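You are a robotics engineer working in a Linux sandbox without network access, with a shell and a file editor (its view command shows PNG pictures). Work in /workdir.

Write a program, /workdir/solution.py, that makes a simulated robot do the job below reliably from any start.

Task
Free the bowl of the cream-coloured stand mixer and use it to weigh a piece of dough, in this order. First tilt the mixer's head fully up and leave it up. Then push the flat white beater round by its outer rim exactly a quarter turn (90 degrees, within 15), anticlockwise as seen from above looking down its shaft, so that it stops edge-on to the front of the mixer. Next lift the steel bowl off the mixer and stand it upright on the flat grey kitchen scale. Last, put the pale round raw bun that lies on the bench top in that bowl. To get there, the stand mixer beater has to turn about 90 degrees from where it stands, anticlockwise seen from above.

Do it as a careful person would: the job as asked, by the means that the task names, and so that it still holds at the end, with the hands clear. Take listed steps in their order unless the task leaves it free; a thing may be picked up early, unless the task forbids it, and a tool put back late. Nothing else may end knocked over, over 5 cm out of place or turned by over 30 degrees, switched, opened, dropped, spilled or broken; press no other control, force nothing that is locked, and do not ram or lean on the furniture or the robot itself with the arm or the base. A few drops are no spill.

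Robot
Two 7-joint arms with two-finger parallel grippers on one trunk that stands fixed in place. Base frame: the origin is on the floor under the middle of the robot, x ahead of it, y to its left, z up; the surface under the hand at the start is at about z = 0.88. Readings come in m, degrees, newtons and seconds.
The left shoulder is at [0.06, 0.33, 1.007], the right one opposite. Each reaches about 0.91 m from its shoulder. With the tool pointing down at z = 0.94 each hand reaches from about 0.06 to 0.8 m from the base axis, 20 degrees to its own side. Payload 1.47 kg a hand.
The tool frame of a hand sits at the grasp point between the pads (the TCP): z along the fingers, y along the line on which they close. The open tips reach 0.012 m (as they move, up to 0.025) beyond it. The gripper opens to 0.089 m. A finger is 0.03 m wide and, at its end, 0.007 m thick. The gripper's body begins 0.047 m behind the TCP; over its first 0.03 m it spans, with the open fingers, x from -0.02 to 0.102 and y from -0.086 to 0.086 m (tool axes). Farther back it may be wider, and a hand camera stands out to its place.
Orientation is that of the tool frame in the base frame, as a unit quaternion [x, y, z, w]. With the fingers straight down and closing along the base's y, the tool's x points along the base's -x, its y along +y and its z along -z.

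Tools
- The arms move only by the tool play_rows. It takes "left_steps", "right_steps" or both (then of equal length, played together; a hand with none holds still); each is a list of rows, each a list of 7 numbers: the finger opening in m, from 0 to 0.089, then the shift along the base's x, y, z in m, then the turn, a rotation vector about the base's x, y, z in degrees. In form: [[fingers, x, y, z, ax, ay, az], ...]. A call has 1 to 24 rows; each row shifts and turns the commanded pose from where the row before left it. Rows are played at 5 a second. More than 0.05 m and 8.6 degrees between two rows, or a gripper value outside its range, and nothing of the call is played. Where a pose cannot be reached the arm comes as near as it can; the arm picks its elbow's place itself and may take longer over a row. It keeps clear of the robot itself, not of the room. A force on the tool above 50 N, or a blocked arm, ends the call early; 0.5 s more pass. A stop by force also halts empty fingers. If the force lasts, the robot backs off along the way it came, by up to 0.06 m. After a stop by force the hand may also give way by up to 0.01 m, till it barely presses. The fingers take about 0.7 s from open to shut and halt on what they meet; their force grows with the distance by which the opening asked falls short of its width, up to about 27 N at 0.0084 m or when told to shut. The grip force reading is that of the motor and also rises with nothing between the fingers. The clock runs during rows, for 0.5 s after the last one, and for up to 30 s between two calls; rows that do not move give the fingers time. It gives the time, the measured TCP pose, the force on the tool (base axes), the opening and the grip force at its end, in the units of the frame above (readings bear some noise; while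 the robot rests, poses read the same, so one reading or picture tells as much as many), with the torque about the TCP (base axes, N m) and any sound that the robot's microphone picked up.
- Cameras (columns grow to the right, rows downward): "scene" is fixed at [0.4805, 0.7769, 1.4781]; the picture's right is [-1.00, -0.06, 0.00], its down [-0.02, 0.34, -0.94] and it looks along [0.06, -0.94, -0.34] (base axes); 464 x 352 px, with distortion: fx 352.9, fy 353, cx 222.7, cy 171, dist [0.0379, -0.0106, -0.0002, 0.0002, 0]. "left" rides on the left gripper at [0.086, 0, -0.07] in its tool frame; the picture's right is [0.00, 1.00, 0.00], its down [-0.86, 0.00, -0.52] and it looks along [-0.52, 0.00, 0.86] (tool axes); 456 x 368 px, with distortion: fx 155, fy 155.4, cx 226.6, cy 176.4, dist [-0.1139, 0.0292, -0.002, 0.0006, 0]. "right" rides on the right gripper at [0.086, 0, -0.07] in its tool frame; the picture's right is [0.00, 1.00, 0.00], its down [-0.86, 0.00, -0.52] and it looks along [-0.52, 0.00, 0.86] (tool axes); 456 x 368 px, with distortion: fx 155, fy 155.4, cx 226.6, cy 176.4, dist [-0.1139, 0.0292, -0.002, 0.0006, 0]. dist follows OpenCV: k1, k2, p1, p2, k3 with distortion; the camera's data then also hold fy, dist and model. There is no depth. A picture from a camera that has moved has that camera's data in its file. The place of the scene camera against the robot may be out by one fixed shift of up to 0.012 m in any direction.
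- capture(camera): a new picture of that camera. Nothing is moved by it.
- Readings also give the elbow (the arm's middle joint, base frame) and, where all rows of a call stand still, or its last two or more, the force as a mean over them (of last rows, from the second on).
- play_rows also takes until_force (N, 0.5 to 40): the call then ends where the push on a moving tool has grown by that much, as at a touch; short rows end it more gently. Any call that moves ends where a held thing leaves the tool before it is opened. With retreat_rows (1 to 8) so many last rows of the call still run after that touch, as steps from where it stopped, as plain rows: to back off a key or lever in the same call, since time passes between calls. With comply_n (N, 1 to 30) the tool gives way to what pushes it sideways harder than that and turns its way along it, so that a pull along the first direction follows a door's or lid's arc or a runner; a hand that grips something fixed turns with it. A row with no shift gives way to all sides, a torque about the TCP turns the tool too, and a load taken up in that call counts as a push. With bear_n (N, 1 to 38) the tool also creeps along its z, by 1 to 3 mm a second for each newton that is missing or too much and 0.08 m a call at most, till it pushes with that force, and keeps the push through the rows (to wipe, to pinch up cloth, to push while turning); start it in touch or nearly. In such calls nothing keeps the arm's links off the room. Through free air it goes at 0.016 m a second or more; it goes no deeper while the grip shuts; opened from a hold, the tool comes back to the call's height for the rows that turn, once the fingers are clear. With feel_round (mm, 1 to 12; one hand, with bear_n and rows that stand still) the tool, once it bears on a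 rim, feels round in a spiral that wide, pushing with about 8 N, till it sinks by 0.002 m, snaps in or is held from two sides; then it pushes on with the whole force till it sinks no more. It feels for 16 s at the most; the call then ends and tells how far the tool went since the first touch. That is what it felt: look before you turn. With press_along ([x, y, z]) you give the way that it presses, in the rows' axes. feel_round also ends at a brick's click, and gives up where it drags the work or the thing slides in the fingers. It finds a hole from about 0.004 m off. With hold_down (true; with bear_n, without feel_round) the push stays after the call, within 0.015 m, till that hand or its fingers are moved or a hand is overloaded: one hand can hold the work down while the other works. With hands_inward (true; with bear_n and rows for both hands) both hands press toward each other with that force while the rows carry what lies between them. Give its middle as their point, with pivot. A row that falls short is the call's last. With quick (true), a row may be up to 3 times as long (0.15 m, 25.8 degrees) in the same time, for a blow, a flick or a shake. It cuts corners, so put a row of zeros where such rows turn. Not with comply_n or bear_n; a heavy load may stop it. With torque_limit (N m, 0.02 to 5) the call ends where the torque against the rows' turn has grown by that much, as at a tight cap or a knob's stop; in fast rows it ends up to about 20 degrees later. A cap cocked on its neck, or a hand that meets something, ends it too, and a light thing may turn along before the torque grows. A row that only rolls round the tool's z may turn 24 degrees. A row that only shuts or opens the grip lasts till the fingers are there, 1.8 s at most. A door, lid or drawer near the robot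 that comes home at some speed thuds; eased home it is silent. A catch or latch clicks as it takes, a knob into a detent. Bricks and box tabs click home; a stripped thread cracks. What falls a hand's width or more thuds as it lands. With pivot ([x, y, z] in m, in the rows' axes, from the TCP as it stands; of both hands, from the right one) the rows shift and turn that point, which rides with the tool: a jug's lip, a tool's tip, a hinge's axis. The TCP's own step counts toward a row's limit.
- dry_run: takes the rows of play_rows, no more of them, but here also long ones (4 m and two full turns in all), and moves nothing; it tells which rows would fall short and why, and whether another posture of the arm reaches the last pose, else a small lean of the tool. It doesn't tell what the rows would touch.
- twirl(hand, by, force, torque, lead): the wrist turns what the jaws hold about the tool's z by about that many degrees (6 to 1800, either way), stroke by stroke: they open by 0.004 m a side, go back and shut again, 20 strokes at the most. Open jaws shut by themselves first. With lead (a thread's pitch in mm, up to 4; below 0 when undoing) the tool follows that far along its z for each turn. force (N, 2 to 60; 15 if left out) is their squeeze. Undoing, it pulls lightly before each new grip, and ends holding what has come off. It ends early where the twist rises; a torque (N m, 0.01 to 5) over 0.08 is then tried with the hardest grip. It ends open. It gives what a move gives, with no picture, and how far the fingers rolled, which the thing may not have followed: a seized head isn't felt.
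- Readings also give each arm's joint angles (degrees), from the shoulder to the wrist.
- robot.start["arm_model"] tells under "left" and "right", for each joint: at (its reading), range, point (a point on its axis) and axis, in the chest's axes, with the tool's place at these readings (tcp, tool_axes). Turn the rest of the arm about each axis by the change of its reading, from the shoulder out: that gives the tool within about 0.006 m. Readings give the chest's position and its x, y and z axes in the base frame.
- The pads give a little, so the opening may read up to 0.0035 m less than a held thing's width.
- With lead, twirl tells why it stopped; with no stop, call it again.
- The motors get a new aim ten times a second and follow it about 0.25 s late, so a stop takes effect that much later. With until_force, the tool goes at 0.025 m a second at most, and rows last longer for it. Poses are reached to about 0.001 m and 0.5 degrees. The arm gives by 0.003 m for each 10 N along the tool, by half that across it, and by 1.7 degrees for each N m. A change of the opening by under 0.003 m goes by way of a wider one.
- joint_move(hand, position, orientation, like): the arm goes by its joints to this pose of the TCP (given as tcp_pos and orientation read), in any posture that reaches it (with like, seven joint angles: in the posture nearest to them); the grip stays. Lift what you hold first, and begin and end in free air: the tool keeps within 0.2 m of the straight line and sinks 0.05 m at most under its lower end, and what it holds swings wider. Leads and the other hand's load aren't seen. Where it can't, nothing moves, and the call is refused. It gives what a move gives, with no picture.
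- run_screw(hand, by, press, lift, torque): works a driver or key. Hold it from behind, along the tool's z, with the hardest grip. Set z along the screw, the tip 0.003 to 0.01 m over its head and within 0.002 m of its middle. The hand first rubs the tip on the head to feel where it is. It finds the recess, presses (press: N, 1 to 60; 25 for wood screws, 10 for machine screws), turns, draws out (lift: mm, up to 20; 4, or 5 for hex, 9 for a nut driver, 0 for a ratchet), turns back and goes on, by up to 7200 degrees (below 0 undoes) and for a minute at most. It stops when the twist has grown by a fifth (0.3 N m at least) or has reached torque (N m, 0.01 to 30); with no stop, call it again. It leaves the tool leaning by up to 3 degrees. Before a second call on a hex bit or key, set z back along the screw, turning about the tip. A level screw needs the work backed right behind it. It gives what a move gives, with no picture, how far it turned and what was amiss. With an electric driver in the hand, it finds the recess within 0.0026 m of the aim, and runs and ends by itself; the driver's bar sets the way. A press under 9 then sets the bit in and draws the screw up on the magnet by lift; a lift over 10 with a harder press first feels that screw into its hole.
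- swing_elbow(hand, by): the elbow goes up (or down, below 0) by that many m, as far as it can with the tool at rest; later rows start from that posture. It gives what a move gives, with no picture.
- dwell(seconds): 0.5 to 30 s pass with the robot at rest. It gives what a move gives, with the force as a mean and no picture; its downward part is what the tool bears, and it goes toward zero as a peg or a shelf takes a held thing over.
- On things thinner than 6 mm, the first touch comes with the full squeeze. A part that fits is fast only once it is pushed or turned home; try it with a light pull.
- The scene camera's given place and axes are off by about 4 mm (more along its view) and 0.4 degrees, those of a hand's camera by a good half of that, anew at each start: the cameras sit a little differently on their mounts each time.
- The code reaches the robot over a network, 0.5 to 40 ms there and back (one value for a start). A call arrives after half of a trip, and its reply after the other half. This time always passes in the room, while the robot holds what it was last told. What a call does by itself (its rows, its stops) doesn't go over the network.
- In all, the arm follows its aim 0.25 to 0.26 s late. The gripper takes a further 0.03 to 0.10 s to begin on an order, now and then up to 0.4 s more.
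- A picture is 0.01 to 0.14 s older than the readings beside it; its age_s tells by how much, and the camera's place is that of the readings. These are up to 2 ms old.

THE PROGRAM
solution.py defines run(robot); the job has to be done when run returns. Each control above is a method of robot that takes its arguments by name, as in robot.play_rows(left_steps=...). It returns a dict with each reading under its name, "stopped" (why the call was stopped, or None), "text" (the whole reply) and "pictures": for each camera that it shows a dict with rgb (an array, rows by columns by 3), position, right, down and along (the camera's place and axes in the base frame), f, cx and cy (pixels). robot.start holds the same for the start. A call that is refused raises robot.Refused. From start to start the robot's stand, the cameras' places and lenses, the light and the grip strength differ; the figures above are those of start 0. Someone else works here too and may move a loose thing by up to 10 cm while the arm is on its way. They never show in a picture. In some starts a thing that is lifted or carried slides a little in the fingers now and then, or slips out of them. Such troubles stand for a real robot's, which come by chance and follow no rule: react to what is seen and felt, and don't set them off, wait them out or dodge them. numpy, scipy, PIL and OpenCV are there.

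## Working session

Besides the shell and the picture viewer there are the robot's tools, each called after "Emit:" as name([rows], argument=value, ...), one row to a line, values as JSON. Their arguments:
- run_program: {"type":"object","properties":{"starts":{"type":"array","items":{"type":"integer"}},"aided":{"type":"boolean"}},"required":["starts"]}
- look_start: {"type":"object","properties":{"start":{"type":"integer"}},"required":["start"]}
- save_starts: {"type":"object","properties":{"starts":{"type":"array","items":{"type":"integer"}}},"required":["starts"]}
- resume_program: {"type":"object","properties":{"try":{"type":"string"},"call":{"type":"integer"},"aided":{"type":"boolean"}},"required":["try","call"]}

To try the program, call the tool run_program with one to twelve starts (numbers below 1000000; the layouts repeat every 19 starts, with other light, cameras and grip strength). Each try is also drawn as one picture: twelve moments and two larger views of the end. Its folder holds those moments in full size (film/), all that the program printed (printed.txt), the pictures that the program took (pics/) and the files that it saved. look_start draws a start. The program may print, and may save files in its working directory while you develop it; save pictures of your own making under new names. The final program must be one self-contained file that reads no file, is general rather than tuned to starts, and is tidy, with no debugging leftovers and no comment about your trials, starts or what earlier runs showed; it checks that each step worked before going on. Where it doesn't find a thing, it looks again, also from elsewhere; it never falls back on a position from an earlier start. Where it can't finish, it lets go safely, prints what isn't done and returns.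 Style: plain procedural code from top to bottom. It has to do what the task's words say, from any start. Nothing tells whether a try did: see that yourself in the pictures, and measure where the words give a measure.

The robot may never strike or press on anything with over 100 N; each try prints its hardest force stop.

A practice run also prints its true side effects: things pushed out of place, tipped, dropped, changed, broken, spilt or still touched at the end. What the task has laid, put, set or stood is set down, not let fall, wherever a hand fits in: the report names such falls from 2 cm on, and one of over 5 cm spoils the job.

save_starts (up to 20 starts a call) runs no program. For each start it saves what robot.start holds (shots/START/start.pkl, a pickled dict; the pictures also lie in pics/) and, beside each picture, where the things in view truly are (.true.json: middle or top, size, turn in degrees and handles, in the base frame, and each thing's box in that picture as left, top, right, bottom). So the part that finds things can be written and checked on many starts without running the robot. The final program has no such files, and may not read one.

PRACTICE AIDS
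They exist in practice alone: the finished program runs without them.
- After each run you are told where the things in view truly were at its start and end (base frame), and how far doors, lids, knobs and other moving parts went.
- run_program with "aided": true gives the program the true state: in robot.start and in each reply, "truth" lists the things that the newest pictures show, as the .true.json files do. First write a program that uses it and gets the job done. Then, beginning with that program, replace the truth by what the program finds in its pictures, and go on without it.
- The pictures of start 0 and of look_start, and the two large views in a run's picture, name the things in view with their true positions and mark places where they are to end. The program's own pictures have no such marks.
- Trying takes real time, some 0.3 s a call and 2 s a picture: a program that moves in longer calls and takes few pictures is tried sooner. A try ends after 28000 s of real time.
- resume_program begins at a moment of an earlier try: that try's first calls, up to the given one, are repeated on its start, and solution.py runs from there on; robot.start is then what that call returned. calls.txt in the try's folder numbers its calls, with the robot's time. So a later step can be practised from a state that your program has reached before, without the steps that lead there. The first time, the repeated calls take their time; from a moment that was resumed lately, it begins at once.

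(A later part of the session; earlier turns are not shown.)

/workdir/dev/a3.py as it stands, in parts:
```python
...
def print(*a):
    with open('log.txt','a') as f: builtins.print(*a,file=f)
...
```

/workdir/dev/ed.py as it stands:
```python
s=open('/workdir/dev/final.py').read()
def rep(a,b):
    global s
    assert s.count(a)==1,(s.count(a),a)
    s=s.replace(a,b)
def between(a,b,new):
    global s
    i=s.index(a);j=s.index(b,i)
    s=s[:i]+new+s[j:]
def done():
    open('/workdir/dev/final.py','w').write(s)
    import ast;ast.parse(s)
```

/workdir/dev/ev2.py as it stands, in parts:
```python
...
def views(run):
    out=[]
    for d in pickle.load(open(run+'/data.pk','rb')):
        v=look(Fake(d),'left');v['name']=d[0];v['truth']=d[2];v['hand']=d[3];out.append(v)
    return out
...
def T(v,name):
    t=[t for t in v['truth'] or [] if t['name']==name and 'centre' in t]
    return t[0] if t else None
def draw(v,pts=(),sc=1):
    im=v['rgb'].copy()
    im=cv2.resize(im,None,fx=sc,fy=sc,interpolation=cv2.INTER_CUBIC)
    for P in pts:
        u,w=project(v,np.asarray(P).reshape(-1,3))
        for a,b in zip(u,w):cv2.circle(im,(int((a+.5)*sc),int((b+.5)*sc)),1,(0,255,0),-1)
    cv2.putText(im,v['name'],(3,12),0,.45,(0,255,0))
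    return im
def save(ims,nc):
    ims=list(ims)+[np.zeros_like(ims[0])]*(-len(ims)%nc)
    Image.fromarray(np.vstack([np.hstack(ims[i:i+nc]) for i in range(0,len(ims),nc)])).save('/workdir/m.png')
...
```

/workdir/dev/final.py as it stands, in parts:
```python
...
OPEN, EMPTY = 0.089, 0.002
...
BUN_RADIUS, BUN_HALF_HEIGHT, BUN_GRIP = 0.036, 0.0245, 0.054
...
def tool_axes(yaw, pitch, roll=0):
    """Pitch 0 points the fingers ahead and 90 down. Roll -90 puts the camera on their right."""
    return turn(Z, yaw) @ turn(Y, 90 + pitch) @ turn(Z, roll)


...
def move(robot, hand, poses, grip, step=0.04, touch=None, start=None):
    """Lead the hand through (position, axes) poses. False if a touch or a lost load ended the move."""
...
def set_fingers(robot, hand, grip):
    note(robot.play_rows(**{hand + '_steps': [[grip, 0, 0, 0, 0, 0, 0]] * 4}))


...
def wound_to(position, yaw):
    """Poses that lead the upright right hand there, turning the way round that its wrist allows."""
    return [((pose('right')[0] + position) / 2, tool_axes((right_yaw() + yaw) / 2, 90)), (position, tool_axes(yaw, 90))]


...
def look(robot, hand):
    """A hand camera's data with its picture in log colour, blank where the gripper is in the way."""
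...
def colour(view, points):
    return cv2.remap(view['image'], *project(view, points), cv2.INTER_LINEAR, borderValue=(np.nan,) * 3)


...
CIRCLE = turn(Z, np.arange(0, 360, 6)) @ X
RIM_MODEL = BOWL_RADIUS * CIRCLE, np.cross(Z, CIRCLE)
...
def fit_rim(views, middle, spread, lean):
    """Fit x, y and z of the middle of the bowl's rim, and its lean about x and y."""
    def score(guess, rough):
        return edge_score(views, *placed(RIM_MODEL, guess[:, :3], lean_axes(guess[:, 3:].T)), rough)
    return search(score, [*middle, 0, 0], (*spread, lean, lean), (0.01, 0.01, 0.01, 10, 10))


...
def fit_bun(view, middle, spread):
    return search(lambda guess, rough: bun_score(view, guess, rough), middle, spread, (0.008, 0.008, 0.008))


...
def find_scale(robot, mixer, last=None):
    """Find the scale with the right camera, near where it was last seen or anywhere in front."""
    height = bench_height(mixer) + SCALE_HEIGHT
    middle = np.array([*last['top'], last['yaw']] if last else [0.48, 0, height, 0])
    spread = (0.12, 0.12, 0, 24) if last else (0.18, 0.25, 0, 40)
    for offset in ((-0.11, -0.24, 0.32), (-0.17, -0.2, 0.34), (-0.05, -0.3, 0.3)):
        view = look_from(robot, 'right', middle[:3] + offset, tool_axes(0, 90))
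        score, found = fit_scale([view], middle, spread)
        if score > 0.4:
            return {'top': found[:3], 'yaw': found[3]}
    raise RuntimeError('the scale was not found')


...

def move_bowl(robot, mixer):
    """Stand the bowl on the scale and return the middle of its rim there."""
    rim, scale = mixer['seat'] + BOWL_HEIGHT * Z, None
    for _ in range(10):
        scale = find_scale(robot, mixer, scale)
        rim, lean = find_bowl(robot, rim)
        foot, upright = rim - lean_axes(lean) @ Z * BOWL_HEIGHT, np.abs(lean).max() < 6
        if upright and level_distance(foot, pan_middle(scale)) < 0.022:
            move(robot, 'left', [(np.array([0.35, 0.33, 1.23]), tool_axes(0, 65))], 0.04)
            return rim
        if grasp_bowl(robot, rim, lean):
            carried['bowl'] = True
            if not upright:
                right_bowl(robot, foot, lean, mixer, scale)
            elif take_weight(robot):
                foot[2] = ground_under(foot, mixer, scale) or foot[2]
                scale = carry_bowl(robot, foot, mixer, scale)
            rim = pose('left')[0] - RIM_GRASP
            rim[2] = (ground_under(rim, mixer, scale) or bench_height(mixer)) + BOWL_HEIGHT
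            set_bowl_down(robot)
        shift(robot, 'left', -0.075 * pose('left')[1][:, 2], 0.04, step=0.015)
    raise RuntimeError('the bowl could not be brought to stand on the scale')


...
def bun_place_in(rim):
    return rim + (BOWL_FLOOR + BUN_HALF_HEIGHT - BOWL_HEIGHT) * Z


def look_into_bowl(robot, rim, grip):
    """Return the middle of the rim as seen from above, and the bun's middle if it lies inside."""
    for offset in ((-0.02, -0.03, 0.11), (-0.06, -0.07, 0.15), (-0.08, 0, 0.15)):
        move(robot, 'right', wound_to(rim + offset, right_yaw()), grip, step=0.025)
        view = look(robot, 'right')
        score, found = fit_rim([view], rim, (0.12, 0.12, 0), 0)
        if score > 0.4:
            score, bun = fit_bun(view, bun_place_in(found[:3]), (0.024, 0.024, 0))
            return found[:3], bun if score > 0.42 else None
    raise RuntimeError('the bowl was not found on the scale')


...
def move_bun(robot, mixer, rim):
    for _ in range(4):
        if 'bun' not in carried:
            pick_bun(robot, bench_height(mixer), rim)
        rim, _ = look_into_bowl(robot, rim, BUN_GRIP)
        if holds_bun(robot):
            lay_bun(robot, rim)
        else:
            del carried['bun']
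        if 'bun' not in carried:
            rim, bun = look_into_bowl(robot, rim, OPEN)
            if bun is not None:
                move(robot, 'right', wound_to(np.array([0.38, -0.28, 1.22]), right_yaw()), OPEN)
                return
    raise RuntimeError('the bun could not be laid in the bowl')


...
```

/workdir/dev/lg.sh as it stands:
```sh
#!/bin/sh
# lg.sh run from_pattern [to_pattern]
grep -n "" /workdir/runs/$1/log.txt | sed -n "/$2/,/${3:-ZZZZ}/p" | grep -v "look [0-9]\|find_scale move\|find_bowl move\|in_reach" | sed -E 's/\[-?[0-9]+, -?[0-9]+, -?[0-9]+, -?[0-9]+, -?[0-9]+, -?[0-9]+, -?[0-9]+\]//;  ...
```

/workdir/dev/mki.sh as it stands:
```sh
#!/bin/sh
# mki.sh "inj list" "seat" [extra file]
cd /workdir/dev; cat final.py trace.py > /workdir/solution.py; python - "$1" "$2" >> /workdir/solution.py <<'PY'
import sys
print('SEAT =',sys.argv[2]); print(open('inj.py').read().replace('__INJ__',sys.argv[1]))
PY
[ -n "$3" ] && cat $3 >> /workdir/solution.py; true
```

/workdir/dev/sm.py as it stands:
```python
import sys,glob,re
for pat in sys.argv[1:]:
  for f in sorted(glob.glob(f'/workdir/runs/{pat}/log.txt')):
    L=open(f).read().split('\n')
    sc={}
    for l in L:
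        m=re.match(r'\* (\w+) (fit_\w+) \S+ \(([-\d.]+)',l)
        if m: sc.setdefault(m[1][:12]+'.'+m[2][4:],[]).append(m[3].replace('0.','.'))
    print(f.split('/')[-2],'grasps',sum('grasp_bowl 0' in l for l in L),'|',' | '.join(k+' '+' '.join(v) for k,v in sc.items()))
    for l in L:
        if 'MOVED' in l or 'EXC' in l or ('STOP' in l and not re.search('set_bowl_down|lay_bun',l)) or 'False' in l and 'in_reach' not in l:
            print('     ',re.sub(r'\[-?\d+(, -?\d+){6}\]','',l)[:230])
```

View /workdir/runs/026_start23/film.png

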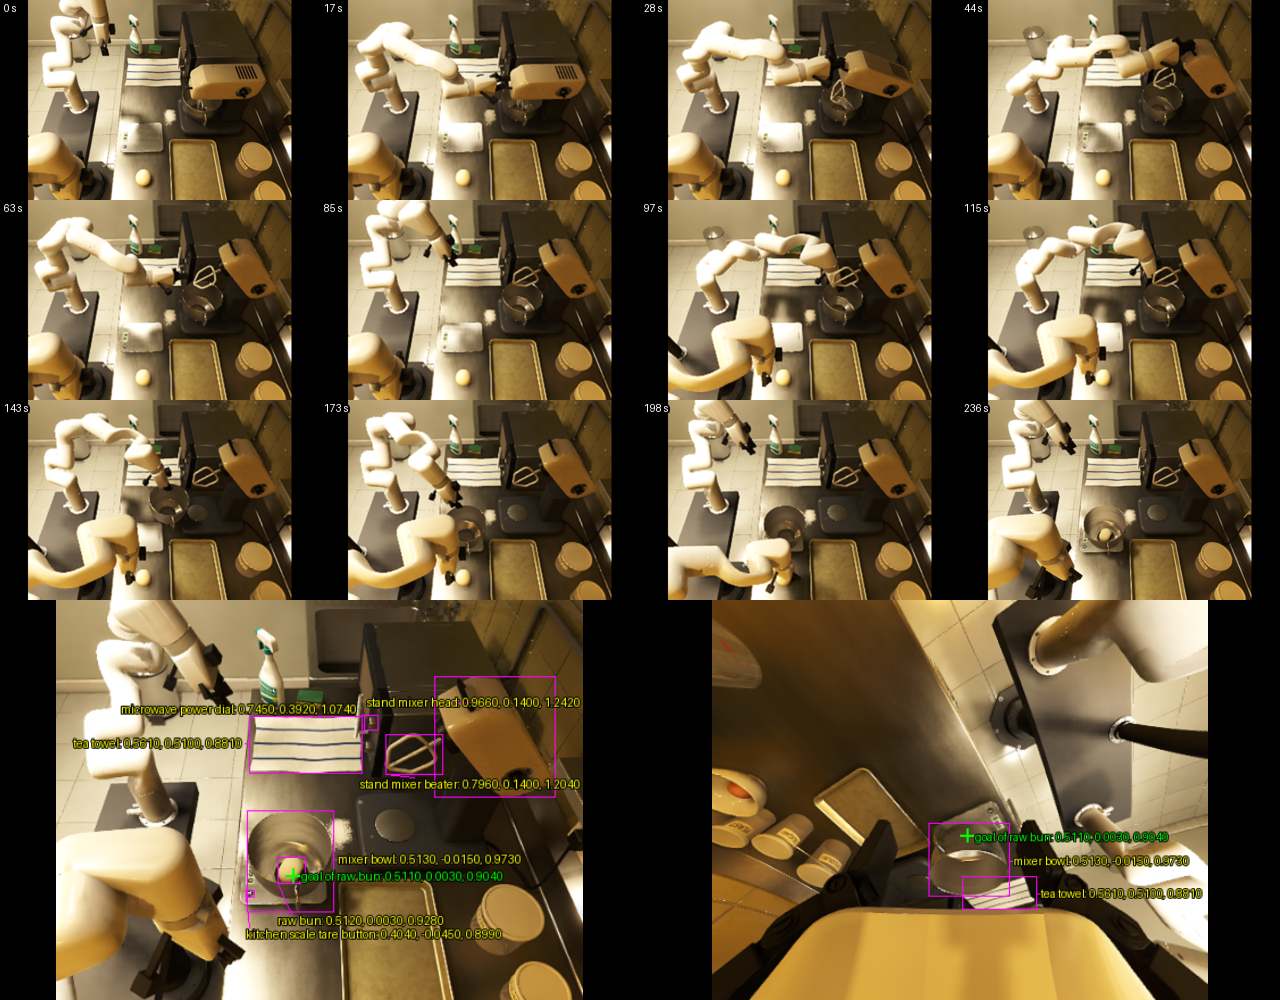

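```bash
cd /workdir/dev; cat ev2.py; grep -h "find_bun move" ../runs/0[12]*/log.txt | sed 's/.*\] \[\([^]]*\)\]$/\1/' | sort | uniq -c; grep -l "moved\|MOVED" ../runs/0[12]*/log.txt
```

```text
import pickle,glob,time,sys
import final
from final import *
from PIL import Image
np.set_printoptions(precision=4,suppress=True,linewidth=180)
class Fake:
    def __init__(s,d):s.d=d
    def capture(s,camera):
        (p,R),o=s.d[3];return {'pictures':{camera:s.d[1]},camera+'_tcp_pos':p,camera+'_orientation':Rotation.from_matrix(R).as_quat(),camera+'_opening':o}
def views(run):
    out=[]
    for d in pickle.load(open(run+'/data.pk','rb')):
        v=look(Fake(d),'left');v['name']=d[0];v['truth']=d[2];v['hand']=d[3];out.append(v)
    return out
def off(run):
    return np.array([[0,0,0],[.05,0,0],[0,.05,0]][int(run.split('start')[1])%19%3])
def T(v,name):
    t=[t for t in v['truth'] or [] if t['name']==name and 'centre' in t]
    return t[0] if t else None
def draw(v,pts=(),sc=1):
    im=v['rgb'].copy()
    im=cv2.resize(im,None,fx=sc,fy=sc,interpolation=cv2.INTER_CUBIC)
    for P in pts:
        u,w=project(v,np.asarray(P).reshape(-1,3))
        for a,b in zip(u,w):cv2.circle(im,(int((a+.5)*sc),int((b+.5)*sc)),1,(0,255,0),-1)
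    cv2.putText(im,v['name'],(3,12),0,.45,(0,255,0))
    return im
def save(ims,nc):
    ims=list(ims)+[np.zeros_like(ims[0])]*(-len(ims)%nc)
    Image.fromarray(np.vstack([np.hstack(ims[i:i+nc]) for i in range(0,len(ims),nc)])).save('/workdir/m.png')
if __name__=='__main__':
    vs=views(sys.argv[1]);sel=[int(x) for x in sys.argv[2].split(',')] if len(sys.argv)>2 else range(len(vs))
    save([draw(vs[i]) for i in sel],4)
      1 0.442, -0.202, 0.904
      1 0.448, -0.199, 0.904
     14 0.45, -0.15, 0.904
      9 0.45, -0.2, 0.904
      6 0.5, -0.2, 0.904
../runs/013_start0/log.txt
../runs/013_start10/log.txt
../runs/013_start11/log.txt
../runs/013_start12/log.txt
../runs/013_start13/log.txt
../runs/013_start2/log.txt
../runs/013_start3/log.txt
../runs/013_start4/log.txt
../runs/013_start5/log.txt
../runs/013_start6/log.txt
../runs/013_start7/log.txt
../runs/013_start9/log.txt
../runs/018_start0/log.txt
../runs/018_start1/log.txt
../runs/018_start2/log.txt
../runs/019_start11/log.txt
```

```bash
cd /workdir/dev; grep -h "moved\|MOVED" ../runs/0[12]*/log.txt | cut -c1-150 | sort | uniq -c | sort -rn | head -20; python - <<'E'
from ev2 import *
ims=[]
for r in ('026_start24','026_start22','026_start19','026_start25'):
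    vs=[v for v in views('/workdir/runs/'+r) if 'look_into' in v['name']]
    for v in vs:
        t=T(v,'mixer bowl'); c=np.array(t['centre']); y=np.radians(t['yaw']); rim=np.array([c[0]-.018*np.cos(y),c[1]-.018*np.sin(y),1.049])
        s,f=fit_rim([v],rim+[.01,0,0],(0.12,0.12,0),0)
        sb,b=fit_bun(v,bun_place_in(f[:3]),(.024,.024,0))
        print(r,v['name'],round(s,2),f[:3]-rim,round(sb,2))
        ims.append(draw(v,[f[:3]+RIM_MODEL[0],b+CIRCLE[::3]*BUN_RADIUS]))
save(ims,4)
E
```

```text
      4 * pick_bun reach_round_bun 0.1s moved
      2       MOVED arc 22.1 stand mixer speed dial [0.973, 0.067, 1.18] -> [0.983, 0.067, 1.184] None None
      1 * pick_bun reach_round_bun 0.0s moved
      1    MOVED stand mixer speed dial [1.001, 0.067, 1.187] [1.01, 0.067, 1.187] None
      1    MOVED stand mixer speed dial [0.991, 0.067, 1.186] [1.001, 0.067, 1.187] None
      1    MOVED stand mixer speed dial [0.981, 0.067, 1.183] [0.991, 0.067, 1.186] None
      1    MOVED stand mixer speed dial [0.971, 0.067, 1.179] [0.981, 0.067, 1.183] None
      1    MOVED stand mixer speed dial [0.962, 0.067, 1.174] [0.971, 0.067, 1.179] None
      1    MOVED stand mixer speed dial [0.955, 0.067, 1.168] [0.962, 0.067, 1.174] None
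      1    MOVED stand mixer speed dial [0.951, 0.117, 1.187] [0.961, 0.117, 1.187] None
      1    MOVED stand mixer speed dial [0.951, 0.067, 1.187] [0.96, 0.067, 1.187] None
      1    MOVED stand mixer speed dial [0.941, 0.117, 1.186] [0.951, 0.117, 1.187] None
      1    MOVED stand mixer speed dial [0.941, 0.067, 1.186] [0.951, 0.067, 1.187] None
      1    MOVED stand mixer speed dial [0.931, 0.117, 1.183] [0.941, 0.117, 1.186] None
      1    MOVED stand mixer speed dial [0.93, 0.067, 1.183] [0.941, 0.067, 1.186] None
      1    MOVED stand mixer speed dial [0.921, 0.117, 1.179] [0.931, 0.117, 1.183] None
      1    MOVED stand mixer speed dial [0.921, 0.067, 1.179] [0.93, 0.067, 1.183] None
      1    MOVED stand mixer speed dial [0.913, 0.117, 1.174] [0.921, 0.117, 1.179] None
      1    MOVED stand mixer speed dial [0.912, 0.067, 1.173] [0.92, 0.067, 1.179] None
      1    MOVED stand mixer speed dial [0.905, 0.117, 1.168] [0.912, 0.117, 1.174] None
026_start24 21_look_into_bowl 0.49 [ 0.0025 -0.0022  0.    ] 0.35
026_start24 22_look_into_bowl 0.61 [ 0.0044 -0.0009  0.    ] 0.67
026_start22 23_look_into_bowl 0.5 [-0.0003 -0.0009  0.    ] 0.28
026_start22 24_look_into_bowl 0.6 [-0.0006 -0.0006  0.    ] 0.57
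026_start19 21_look_into_bowl 0.47 [ 0.     -0.0025  0.    ] 0.04
026_start19 22_look_into_bowl 0.65 [-0.0013 -0.0053  0.    ] 0.61
026_start25 20_look_into_bowl 0.48 [ 0.0012 -0.0034  0.    ] 0.32
026_start25 21_look_into_bowl 0.62 [-0.0009 -0.0047  0.    ] 0.61
```

View /workdir/m.png

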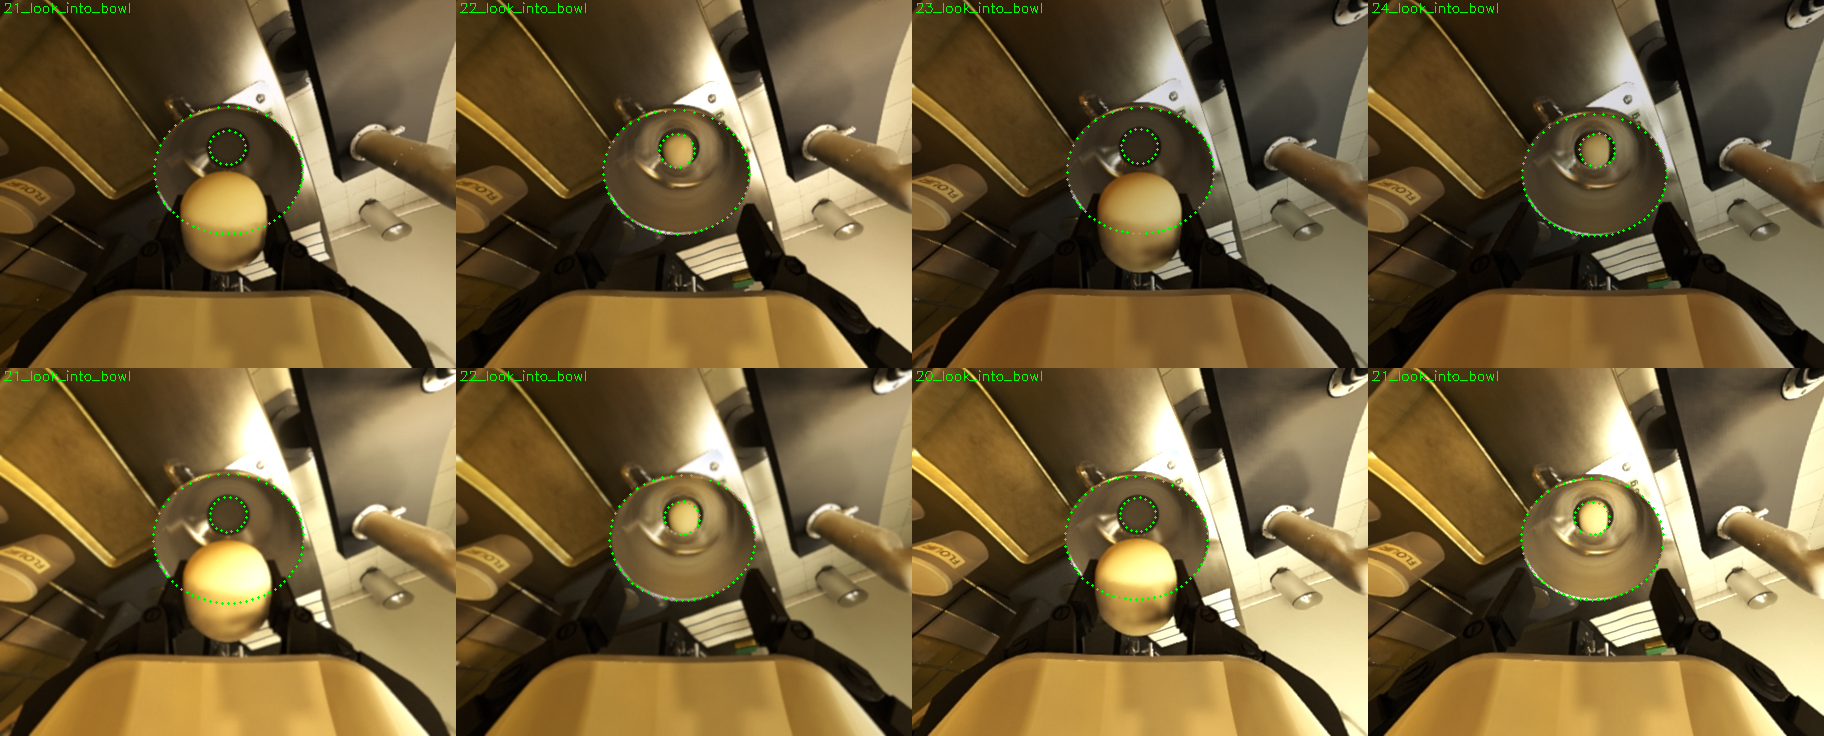

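```bash
cd /workdir/dev; python - <<'E'
from ev2 import *
for r in sorted(glob.glob('/workdir/runs/02[0156]_*')):
    vs=[v for v in views(r) if 'look_into' in v['name']]
    o=[]
    for v in vs:
        t=T(v,'mixer bowl'); c=np.array(t['centre']); y=np.radians(t['yaw']); rim=np.array([c[0]-.018*np.cos(y),c[1]-.018*np.sin(y),1.049])
        s,f=fit_rim([v],rim+[.01,0,0],(0.12,0.12,0),0)
        fal=max(fit_rim([v],rim+d*.09,(0.04,0.04,0),0)[0] if np.linalg.norm(fit_rim([v],rim+d*.09,(0.04,0.04,0),0)[1][:3]-rim)>.02 else 0 for d in CIRCLE[::10])
        sb,b=fit_bun(v,bun_place_in(f[:3]),(.024,.024,0))
        core=np.nanmedian(colour(v,(b+.015*CIRCLE)[None]).mean(-1)); wall=np.nanmedian(colour(v,(f[:3]-.05*Z+.09*CIRCLE)[None]).mean(-1))
        o.append(f'rim {s:.2f} false {fal:.2f} err {np.linalg.norm(f[:3]-rim)*1000:.0f} bun {sb:.2f} d {core-wall:+.2f}')
    print(r[-11:],' || '.join(o))
E
```

```text
020_start11 
020_start14 rim 0.46 false 0.21 err 2 bun 0.08 d -0.11 || rim 0.62 false 0.26 err 4 bun 0.62 d +0.73
020_start15 rim 0.50 false 0.24 err 2 bun 0.26 d -0.15 || rim 0.66 false 0.26 err 3 bun 0.63 d +0.71
020_start16 rim 0.51 false 0.20 err 4 bun 0.30 d -0.18 || rim 0.68 false 0.29 err 4 bun 0.63 d +0.78
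020_start17 rim 0.46 false 0.21 err 2 bun 0.25 d +0.83 || rim 0.62 false 0.26 err 2 bun 0.63 d +0.66
020_start18 rim 0.50 false 0.21 err 6 bun 0.36 d -0.13 || rim 0.67 false 0.24 err 6 bun 0.71 d +0.63
021_start11 rim 0.49 false 0.23 err 3 bun 0.37 d -0.21 || rim 0.67 false 0.26 err 3 bun 0.60 d +0.74
/021_start7 rim 0.45 false 0.22 err 4 bun 0.22 d -0.21 || rim 0.59 false 0.27 err 5 bun 0.69 d +0.74
/021_start8 rim 0.50 false 0.19 err 3 bun 0.27 d -0.26 || rim 0.66 false 0.25 err 3 bun 0.67 d +0.76
/021_start9 rim 0.53 false 0.24 err 3 bun 0.16 d +0.24 || rim 0.62 false 0.27 err 2 bun 0.69 d +0.78
/025_start9 rim 0.63 false 0.24 err 1 bun 0.74 d +0.73 || rim 0.66 false 0.30 err 1 bun 0.75 d +0.68
026_start19 rim 0.47 false 0.23 err 3 bun 0.04 d -0.18 || rim 0.65 false 0.26 err 5 bun 0.61 d +0.65
026_start20 rim 0.48 false 0.21 err 4 bun 0.27 d +0.89 || rim 0.63 false 0.22 err 4 bun 0.68 d +0.71
026_start21 rim 0.48 false 0.21 err 4 bun 0.17 d -0.18 || rim 0.62 false 0.27 err 4 bun 0.65 d +0.80
026_start22 rim 0.50 false 0.22 err 1 bun 0.28 d -0.08 || rim 0.60 false 0.28 err 1 bun 0.57 d +0.75
026_start23 rim 0.49 false 0.23 err 3 bun 0.25 d +0.83 || rim 0.68 false 0.25 err 3 bun 0.66 d +0.70
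026_start24 rim 0.49 false 0.21 err 3 bun 0.35 d -0.08 || rim 0.61 false 0.28 err 4 bun 0.67 d +0.73
026_start25 rim 0.48 false 0.20 err 4 bun 0.32 d -0.13 || rim 0.62 false 0.25 err 5 bun 0.61 d +0.72
026_start26 rim 0.53 false 0.21 err 3 bun 0.24 d -0.15 || rim 0.60 false 0.25 err 0 bun 0.66 d +0.73
```

```bash
cd /workdir/dev; python - <<'E'
from ed import *
rep('''    """Return the middle of the rim as seen from above, and the bun's middle if it lies inside."""''',
    '''    """Return the middle of the rim as seen from above, and whether the bun lies inside."""''')
rep('''        if score > 0.4:
            score, bun = fit_bun(view, bun_place_in(found[:3]), (0.024, 0.024, 0))
            return found[:3], bun if score > 0.42 else None
''','''        if score > 0.35:
            rim = found[:3]
            score, bun = fit_bun(view, bun_place_in(rim), (0.024, 0.024, 0))
            dough, wall = np.nanmedian(colour(view, np.array([bun + 0.015 * CIRCLE, rim + 0.09 * CIRCLE - 0.05 * Z])), (1, 2))
            return rim, score > 0.4 and dough > wall + 0.3
''')
rep('''            rim, bun = look_into_bowl(robot, rim, OPEN)
            if bun is not None:
''','''            rim, inside = look_into_bowl(robot, rim, OPEN)
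            if inside:
''')
done()
E
cat > x_bun.py <<'E'

# ======== put the bun elsewhere first (development only)
def move_bowl(robot, mixer):
    rim = np.array(RIM0)
    axes = tool_axes(-90, 90)
    b = np.array(BUN0); g = np.array([*BUN1, b[2]])
    move(robot, 'right', wound_to(b + 0.2 * Z, YAW0), OPEN)
    axes = tool_axes(YAW0, 90)
    move(robot, 'right', [(b + 0.003 * Z, axes)], OPEN, step=0.02)
    set_fingers(robot, 'right', 0.0)  if False else set_fingers(robot, 'right', 0.058)
    move(robot, 'right', [(b + 0.008 * Z, axes), (g + 0.008 * Z, axes), (g + 0.003 * Z, axes)], 0.058, step=0.01)
    set_fingers(robot, 'right', OPEN)
    move(robot, 'right', [(g + 0.25 * Z, axes)], OPEN, step=0.02)
    look(robot, 'right')
    return _move_bowl(robot, mixer)
E
sed -i 's/^def move_bowl/_move_bowl = move_bowl\ndef move_bowl/' x_bun.py
cp x_bun.py x1.py; cat >> x1.py <<'E'
RIM0=[0,0,0];BUN0=[.45,-.2,.904];BUN1=[.45,-.125];YAW0=-90
E
./mki.sh "[]" "[0.7495,0.1438,0.9205]" x1.py
```

```text
(no output)
```

Emit:
resume_program(try="runs/021_start9", call=64, aided=true)

```text
start 9: the program ran to its end; ended at 230 s after 80 calls; force stops 0; side effects: none; picture: runs/027_start9/film.png
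truly, at the start (base frame, m): stand mixer head middle [0.831, 0.14, 1.166], turned to -0.0 degrees (shut 0.0, open 50.0); stand mixer beater middle [0.75, 0.14, 1.011], turned to 0.0 degrees (shut 0.0, open 180.0); mixer bowl middle [0.75, 0.122, 0.996], turned -90.0 degrees; kitchen scale pan top [0.458, 0.01, 0.898], turned -90.0 degrees; raw bun middle [0.45, -0.2, 0.904]; microwave power dial middle [0.695, 0.392, 1.074], turned to 180.0 degrees (shut 0.0, open 180.0); tea towel middle [0.511, 0.51, 0.881], its own corners [[0.327, 0.649, 0.881], [0.325, 0.386, 0.881], [0.687, 0.377, 0.881], [0.69, 0.64, 0.881]], 100% lying open; kitchen scale tare button middle [0.354, -0.045, 0.899], slid to -0.0 (shut 0.0, open 0.002); kitchen cleaner bottle trigger middle [0.366, 0.758, 1.105], turned to -0.0 degrees (shut 0.0, open 20.0)
truly, at the end (base frame, m): stand mixer head middle [0.916, 0.14, 1.242], turned to 49.9 degrees (shut 0.0, open 50.0); stand mixer beater middle [0.746, 0.14, 1.204], turned to 84.1 degrees (shut 0.0, open 180.0); mixer bowl middle [0.464, -0.01, 0.973], turned -84.0 degrees; raw bun middle [0.439, 0.01, 0.932]; microwave power dial middle [0.695, 0.392, 1.074], turned to 180.0 degrees (shut 0.0, open 180.0); kitchen scale tare button middle [0.354, -0.045, 0.899], slid to -0.0 (shut 0.0, open 0.002); tea towel middle [0.511, 0.51, 0.881], its own corners [[0.327, 0.649, 0.881], [0.325, 0.386, 0.881], [0.687, 0.377, 0.881], [0.69, 0.64, 0.881]], 100% lying open; microwave timer dial middle [0.695, 0.392, 0.977], turned to 0.0 degrees (shut 0.0, open 300.0); kitchen scale middle [0.44, 0.01, 0.889], turned -90.0 degrees
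truly, parts that move: stand mixer head turns from 0 (shut) to 50 (open) degrees: -0 at the start, -0 to 50 on the way, 49.9 at the end; stand mixer beater turns from 0 (shut) to 180 (open) degrees: 0 at the start, 0 to 84.1 on the way, 84.1 at the end; microwave power dial turns from 0 (shut) to 180 (open) degrees: 180 at the start, 180 to 180 on the way, 180 at the end; kitchen scale tare button slides from 0 (shut) to 2 (open) mm: -0 at the start, -0 to -0 on the way, -0 at the end; kitchen cleaner bottle trigger turns from 0 (shut) to 20 (open) degrees: -0 at the start, -0 to -0 on the way, -0 at the end; microwave timer dial turns from 0 (shut) to 300 (open) degrees: 0 at the start, 0 to 0 on the way, 0 at the end; top steel cabinet drawer slides from 0 (shut) to 475 (open) mm: 0 at the start, 0 to 0 on the way, 0 at the end; second steel cabinet drawer slides from 0 (shut) to 475 (open) mm: 0 at the start, 0 to 0 on the way, 0 at the end
Done: the head is up, the beater is edge-on, and the bun lies in the bowl on the scale.
```

```bash
cd /workdir/dev; ./lg.sh 027_start9 "find_bun" | cut -c1-200; python ev2.py /workdir/runs/027_start9; python - <<'E'
from ev2 import *
vs=views('/workdir/runs/027_start9'); save([draw(v) for v in vs[-6:]],3)
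E
```

```text
57: find_bun move r t 173.5 [ 0.437 -0.241 1.16 ] F [-0.6, 1.3, -0.6] op 0.0886 0.0 | 49.9 84.1 [[0.464, -0.01, 0.973], 0, -84.0] [0.451, -0.123, 0.904]
59:* find_bun fit_bun 0.1s (0.97, array([ 0.4503, -0.125 , 0.905 ]))
61: pick_bun move r t 182.2 [ 0.477 -0.224 1.106] F [-0.4, 0.1, 0.4] op 0.0886 0.0 | 49.9 84.1 [[0.464, -0.01, 0.973], 0, -84.0] [0.451, -0.123, 0.904]
62: reach_round_bun move r t 188.7 [ 0.46 -0.159 0.975] F [-1.0, -0.2, 0.5] op 0.0886 0.0 | 49.9 84.1 [[0.464, -0.01, 0.973], 0, -84.0] [0.451, -0.123, 0.904]
64:* reach_round_bun fit_bun 0.0s (0.78, array([ 0.4503, -0.1253, 0.905 ]))
65: reach_round_bun move r t 190.9 [ 0.456 -0.145 0.945] F [0.4, -0.7, -0.7] op 0.0886 0.1 | 49.9 84.1 [[0.464, -0.01, 0.973], 0, -84.0] [0.451, -0.123, 0.904]
67:* reach_round_bun fit_bun 0.0s (0.81, array([ 0.4505, -0.1235, 0.905 ]))
68: reach_round_bun move r t 193.5 [ 0.45 -0.123 0.909] F [0.1, 0.8, 0.0] op 0.0886 0.1 | 49.9 84.1 [[0.464, -0.01, 0.973], 0, -84.0] [0.451, -0.123, 0.904]
69:* pick_bun reach_round_bun 0.1s there
70: pick_bun set_fingers r t 195.2 [ 0.45 -0.123 0.909] F [0.7, -0.1, 1.4] op 0.0548 2.6 | 49.9 84.1 [[0.464, -0.01, 0.973], 0, -84.0] [0.45, -0.122, 0.904]
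71: pick_bun move r t 196.4 [ 0.454 -0.137 0.935] F [0.0, 0.1, 0.3] op 0.0542 2.1 | 49.9 84.1 [[0.464, -0.01, 0.973], 0, -84.0] [0.454, -0.136, 0.929]
72:* pick_bun holds_bun 0.0s True
73: pick_bun move r t 201.8 [ 0.477 -0.227 1.108] F [-0.4, -1.1, -0.4] op 0.0542 1.6 | 49.9 84.1 [[0.464, -0.01, 0.973], 0, -84.0] [0.477, -0.226, 1.101]
74:* pick_bun holds_bun 0.0s True
75: look_into_bowl move r t 207.7 [ 0.446 -0.022 1.159] F [0.2, 0.6, -0.3] op 0.0542 1.8 | 49.9 84.1 [[0.464, -0.01, 0.973], 0, -84.0] [0.447, -0.024, 1.152]
77:* look_into_bowl fit_rim 0.1s (0.49, array([0.4628, 0.0094, 1.0473, 0. , 0. ]))
78:* look_into_bowl fit_bun 0.0s (0.2, array([0.4623, 0.0011, 0.9268]))
79:* move_bun holds_bun 0.0s True
81: lay_bun move r t 212.5 [0.462 0.012 1.106] F [-0.9, 0.1, -0.6] op 0.0542 1.5 | 49.9 84.1 [[0.464, -0.01, 0.973], 0, -84.0] [0.463, 0.01, 1.099]
82: lay_bun move r t 220.3 [0.462 0.012 0.938] F [0.1, -0.8, 1.2] op 0.0542 1.8 STOP row 19 (right hand): the force on the tool changed by as mu | 49.9 84.1 [[0.464, -0.01, 0.973], 0, -84.0]
83: lay_bun set_fingers r t 222.0 [0.462 0.012 0.937] F [0.4, -0.3, -0.4] op 0.0766 0.1 | 49.9 84.1 [[0.464, -0.01, 0.973], 0, -84.0] [0.457, 0.004, 0.933]
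84: lay_bun move r t 225.3 [0.462 0.013 1.108] F [-0.3, 0.5, -0.2] op 0.0766 0.0 | 49.9 84.1 [[0.464, -0.01, 0.973], 0, -84.0] [0.439, 0.01, 0.932]
85: look_into_bowl move r t 226.9 [ 0.442 -0.022 1.158] F [-0.2, -0.4, -0.3] op 0.0884 0.1 | 49.9 84.1 [[0.464, -0.01, 0.973], 0, -84.0] [0.439, 0.01, 0.932]
87:* look_into_bowl fit_rim 0.1s (0.69, array([0.4631, 0.0103, 1.0473, 0. , 0. ]))
88:* look_into_bowl fit_bun 0.0s (0.61, array([0.4346, 0.0153, 0.9268]))
89: move_bun move r t 229.5 [ 0.381 -0.279 1.219] F [0.1, 0.1, -0.4] op 0.0884 0.1 | 49.9 84.1 [[0.464, -0.01, 0.973], 0, -84.0] [0.439, 0.01, 0.932]
```

View /workdir/m.png

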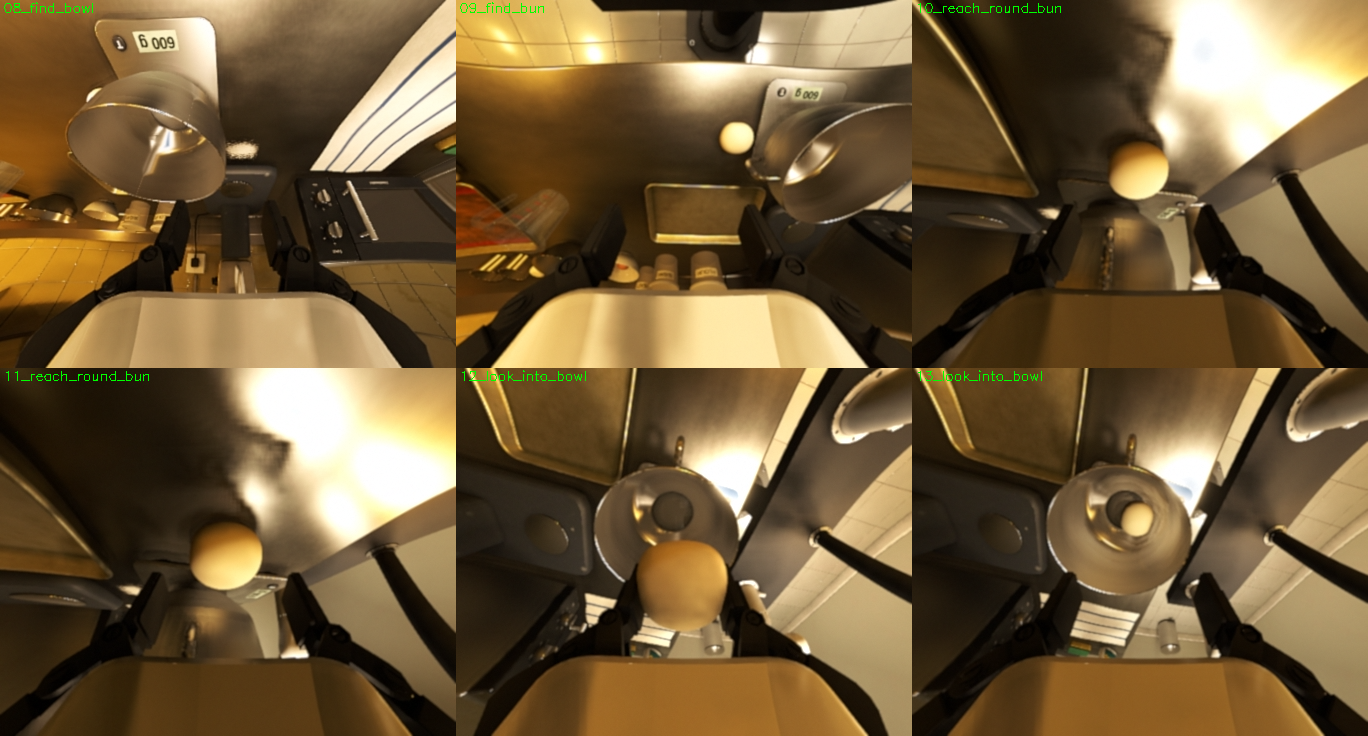

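```bash
cd /workdir/dev; cp x_bun.py x1.py; cat >> x1.py <<'E'
RIM0=[0,0,0];BUN0=[.45,-.2,.904];BUN1=[.535,-.15];YAW0=-90
_fs = find_scale
_n = [0]
def find_scale(robot, mixer, last=None):
    _n[0] += 1
    if _n[0] == 2:
        # push the scale to the left while the bowl is on its way
        axes = tool_axes(0, 90)
        move(robot, 'right', [(np.array([.40, -.11, 1.0]), axes), (np.array([.40, -.11, .912]), axes)], 0, step=0.02)
        move(robot, 'right', [(np.array([.40, -.005, .912]), axes)], 0, step=0.01, touch=20)
        move(robot, 'right', [(np.array([.40, -.03, .912]), axes), (np.array([.40, -.1, 1.1]), axes)], 0, step=0.02)
    return _fs(robot, mixer, last)
E
./mki.sh "[]" "[0.7495,0.1438,0.9205]" x1.py
```

```text
(no output)
```

Emit:
resume_program(try="runs/021_start9", call=64, aided=true)

```text
start 9: the program ran to its end; ended at 247 s after 90 calls; force stops 0; side effects: scale was pushed out of place; picture: runs/028_start9/film.png
truly, at the start (base frame, m): stand mixer head middle [0.831, 0.14, 1.166], turned to -0.0 degrees (shut 0.0, open 50.0); stand mixer beater middle [0.75, 0.14, 1.011], turned to 0.0 degrees (shut 0.0, open 180.0); mixer bowl middle [0.75, 0.122, 0.996], turned -90.0 degrees; kitchen scale pan top [0.458, 0.01, 0.898], turned -90.0 degrees; raw bun middle [0.45, -0.2, 0.904]; microwave power dial middle [0.695, 0.392, 1.074], turned to 180.0 degrees (shut 0.0, open 180.0); tea towel middle [0.511, 0.51, 0.881], its own corners [[0.327, 0.649, 0.881], [0.325, 0.386, 0.881], [0.687, 0.377, 0.881], [0.69, 0.64, 0.881]], 100% lying open; kitchen scale tare button middle [0.354, -0.045, 0.899], slid to -0.0 (shut 0.0, open 0.002); kitchen cleaner bottle trigger middle [0.366, 0.758, 1.105],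 turned to -0.0 degrees (shut 0.0, open 20.0)
truly, at the end (base frame, m): stand mixer head middle [0.916, 0.14, 1.242], turned to 49.9 degrees (shut 0.0, open 50.0); stand mixer beater middle [0.746, 0.14, 1.204], turned to 84.1 degrees (shut 0.0, open 180.0); mixer bowl middle [0.475, 0.055, 0.973], turned -84.0 degrees; microwave power dial middle [0.695, 0.392, 1.074], turned to 180.0 degrees (shut 0.0, open 180.0); tea towel middle [0.511, 0.51, 0.881], its own corners [[0.327, 0.649, 0.881], [0.325, 0.386, 0.881], [0.687, 0.377, 0.881], [0.69, 0.64, 0.881]], 100% lying open; microwave timer dial middle [0.695, 0.392, 0.977], turned to 0.0 degrees (shut 0.0, open 300.0); kitchen scale middle [0.454, 0.081, 0.889], turned -104.0 degrees; kitchen scale tare button middle [0.357, 0.049, 0.899], slid to -0.0 (shut 0.0, open 0.002)
truly, parts that move: stand mixer head turns from 0 (shut) to 50 (open) degrees: -0 at the start, -0 to 50 on the way, 49.9 at the end; stand mixer beater turns from 0 (shut) to 180 (open) degrees: 0 at the start, 0 to 84.1 on the way, 84.1 at the end; microwave power dial turns from 0 (shut) to 180 (open) degrees: 180 at the start, 180 to 180 on the way, 180 at the end; kitchen scale tare button slides from 0 (shut) to 2 (open) mm: -0 at the start, -0 to -0 on the way, -0 at the end; kitchen cleaner bottle trigger turns from 0 (shut) to 20 (open) degrees: -0 at the start, -0 to -0 on the way, -0 at the end; microwave timer dial turns from 0 (shut) to 300 (open) degrees: 0 at the start, 0 to 0 on the way, 0 at the end; top steel cabinet drawer slides from 0 (shut) to 475 (open) mm: 0 at the start, 0 to 0 on the way, 0 at the end; second steel cabinet drawer slides from 0 (shut) to 475 (open) mm: 0 at the start, 0 to 0 on the way, 0 at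 the end
Done: the head is up, the beater is edge-on, and the bun lies in the bowl on the scale.
```

```bash
cd /workdir/dev; python sm.py 028_start9; ./lg.sh 028_start9 "find_bun" | cut -c1-200 | tail -8
```

```text
028_start9 grasps 1 | find_scale.scale .64 .67 .62 .61 .58 | find_bowl.rim .62 .71 | find_bun.bun .97 | reach_round_.bun .67 .77 | look_into_bo.rim .5 .67 | look_into_bo.bun .28 .66
         MOVED small baking tray [0.695, -0.18, 0.893] [0.698, -0.18, 0.893] -92.0
         MOVED small baking tray [0.698, -0.18, 0.893] [0.712, -0.18, 0.893] -93.0
         MOVED kitchen scale tare button [0.354, -0.045, 0.899] [0.357, 0.049, 0.899] None
         MOVED kitchen scale [0.44, 0.01, 0.889] [0.454, 0.081, 0.889] -104.0
96: lay_bun move r t 229.9 [0.471 0.075 1.108] F [0.2, 0.1, -0.6] op 0.0543 1.4 | 49.9 84.1 [[0.474, 0.053, 0.973], 0, -84.0] [0.472, 0.074, 1.102]
97: lay_bun move r t 237.6 [0.469 0.077 0.934] F [-0.1, -0.6, 1.0] op 0.0543 1.7 | 49.9 84.1 [[0.474, 0.053, 0.973], 0, -84.0] [0.471, 0.075, 0.93]
98: lay_bun set_fingers r t 239.4 [0.469 0.077 0.934] F [0.3, -0.2, 1.0] op 0.0764 0.1 | 49.9 84.1 [[0.475, 0.055, 0.973], 0, -84.0] [0.477, 0.072, 0.928]
99: lay_bun move r t 242.7 [0.471 0.074 1.108] F [-0.4, -0.3, -0.9] op 0.0764 0.0 | 49.9 84.1 [[0.475, 0.055, 0.973], 0, -84.0] [0.477, 0.072, 0.928]
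100: look_into_bowl move r t 244.2 [0.452 0.043 1.159] F [0.3, -0.9, 0.6] op 0.0883 0.0 | 49.9 84.1 [[0.475, 0.055, 0.973], 0, -84.0] [0.477, 0.072, 0.928]
102:* look_into_bowl fit_rim 0.1s (0.67, array([0.4746, 0.0744, 1.0492, 0. , 0. ]))
103:* look_into_bowl fit_bun 0.0s (0.66, array([0.4756, 0.0737, 0.9287]))
104: move_bun move r t 247.1 [ 0.379 -0.279 1.219] F [-0.2, -0.4, -0.5] op 0.0883 0.1 | 49.9 84.1 [[0.475, 0.055, 0.973], 0, -84.0] [0.477, 0.072, 0.928]
```

View /workdir/runs/028_start9/film.png

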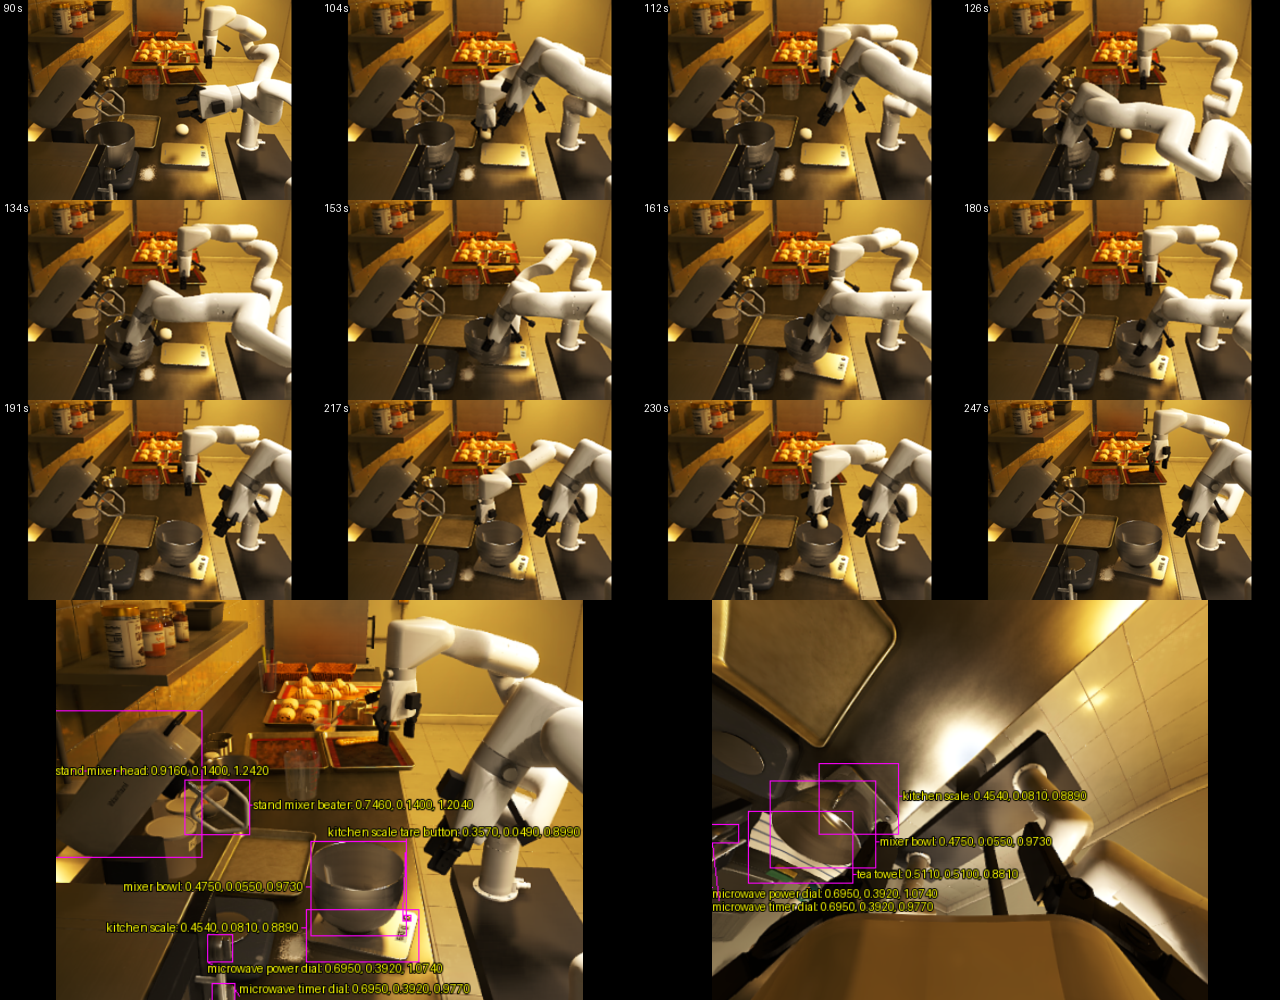

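```bash
cd /workdir/dev; grep -n -B3 -A1 "MOVED small" ../runs/028_start9/log.txt | cut -c1-170; ./lg.sh 028_start9 "find_bun" | cut -c1-200 | head -12
```

```text
1-  move_bowl move r t 95.9 [ 0.451 -0.2    1.104] F [-0.4, 0.3, 0.1] op 0.089 0.1 [43, -13, -22, 107, -5, 85, -67]  | 50.0 84.1 [[0.75, 0.122, 0.996], 0, -90.0] [0.45, -
2-  move_bowl move r t 98.7 [ 0.449 -0.201  0.905] F [-0.3, -0.1, 0.0] op 0.089 0.1 [41, -8, -23, 136, -3, 51, -69]  | 50.0 84.1 [[0.75, 0.122, 0.996], 0, -90.0] [0.45, -
3-  move_bowl set_fingers r t 100.4 [ 0.449 -0.201  0.905] F [1.2, -0.5, 1.4] op 0.0589 2.1 [41, -8, -23, 136, -4, 51, -69]  | 50.0 84.1 [[0.75, 0.122, 0.996], 0, -90.0] 
4:   MOVED small baking tray [0.695, -0.18, 0.893] [0.698, -0.18, 0.893] -92.0
5-  move_bowl move r t 103.5 [ 0.536 -0.15   0.909] F [-0.3, -0.6, -1.0] op 0.0584 1.7 [45, 12, -25, 114, 6, 56, -73]  | 50.0 84.1 [[0.75, 0.122, 0.996], 0, -90.0] [0.536
6:   MOVED small baking tray [0.698, -0.18, 0.893] [0.712, -0.18, 0.893] -93.0
7-  move_bowl set_fingers r t 105.3 [ 0.536 -0.15   0.909] F [-0.2, 0.2, 0.0] op 0.0886 0.2 [45, 12, -25, 114, 6, 56, -73]  | 50.0 84.1 [[0.75, 0.122, 0.996], 0, -90.0] [
72: find_bun move r t 192.7 [ 0.435 -0.242 1.161] F [-0.1, 0.5, -1.4] op 0.0887 0.0 | 49.9 84.1 [[0.474, 0.053, 0.973], 0, -84.0] [0.536, -0.148, 0.904]
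74:* find_bun fit_bun 0.1s (0.97, array([ 0.5333, -0.151 , 0.905 ]))
76: pick_bun move r t 200.4 [ 0.535 -0.15 1.11 ] F [-0.4, -0.5, 0.0] op 0.0887 0.0 | 49.9 84.1 [[0.474, 0.053, 0.973], 0, -84.0] [0.536, -0.148, 0.904]
77: reach_round_bun move r t 206.1 [ 0.533 -0.153 0.984] F [-0.1, 0.1, 0.0] op 0.0887 0.0 | 49.9 84.1 [[0.474, 0.053, 0.973], 0, -84.0] [0.536, -0.148, 0.904]
79:* reach_round_bun fit_bun 0.0s (0.67, array([ 0.5353, -0.1485, 0.905 ]))
80: reach_round_bun move r t 208.4 [ 0.534 -0.149 0.95 ] F [0.1, 0.4, 0.7] op 0.0887 0.0 | 49.9 84.1 [[0.474, 0.053, 0.973], 0, -84.0] [0.536, -0.148, 0.904]
82:* reach_round_bun fit_bun 0.0s (0.77, array([ 0.5355, -0.1485, 0.905 ]))
83: reach_round_bun move r t 210.9 [ 0.535 -0.147 0.908] F [0.7, -0.1, -0.1] op 0.0887 0.0 | 49.9 84.1 [[0.474, 0.053, 0.973], 0, -84.0] [0.536, -0.148, 0.904]
84:* pick_bun reach_round_bun 0.1s there
85: pick_bun set_fingers r t 212.6 [ 0.535 -0.147 0.908] F [0.1, -0.2, 1.4] op 0.0551 2.7 | 49.9 84.1 [[0.474, 0.053, 0.973], 0, -84.0] [0.537, -0.148, 0.904]
86: pick_bun move r t 213.9 [ 0.535 -0.146 0.939] F [0.1, -0.4, -0.3] op 0.0543 1.9 | 49.9 84.1 [[0.474, 0.053, 0.973], 0, -84.0] [0.537, -0.147, 0.934]
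87:* pick_bun holds_bun 0.0s True
```

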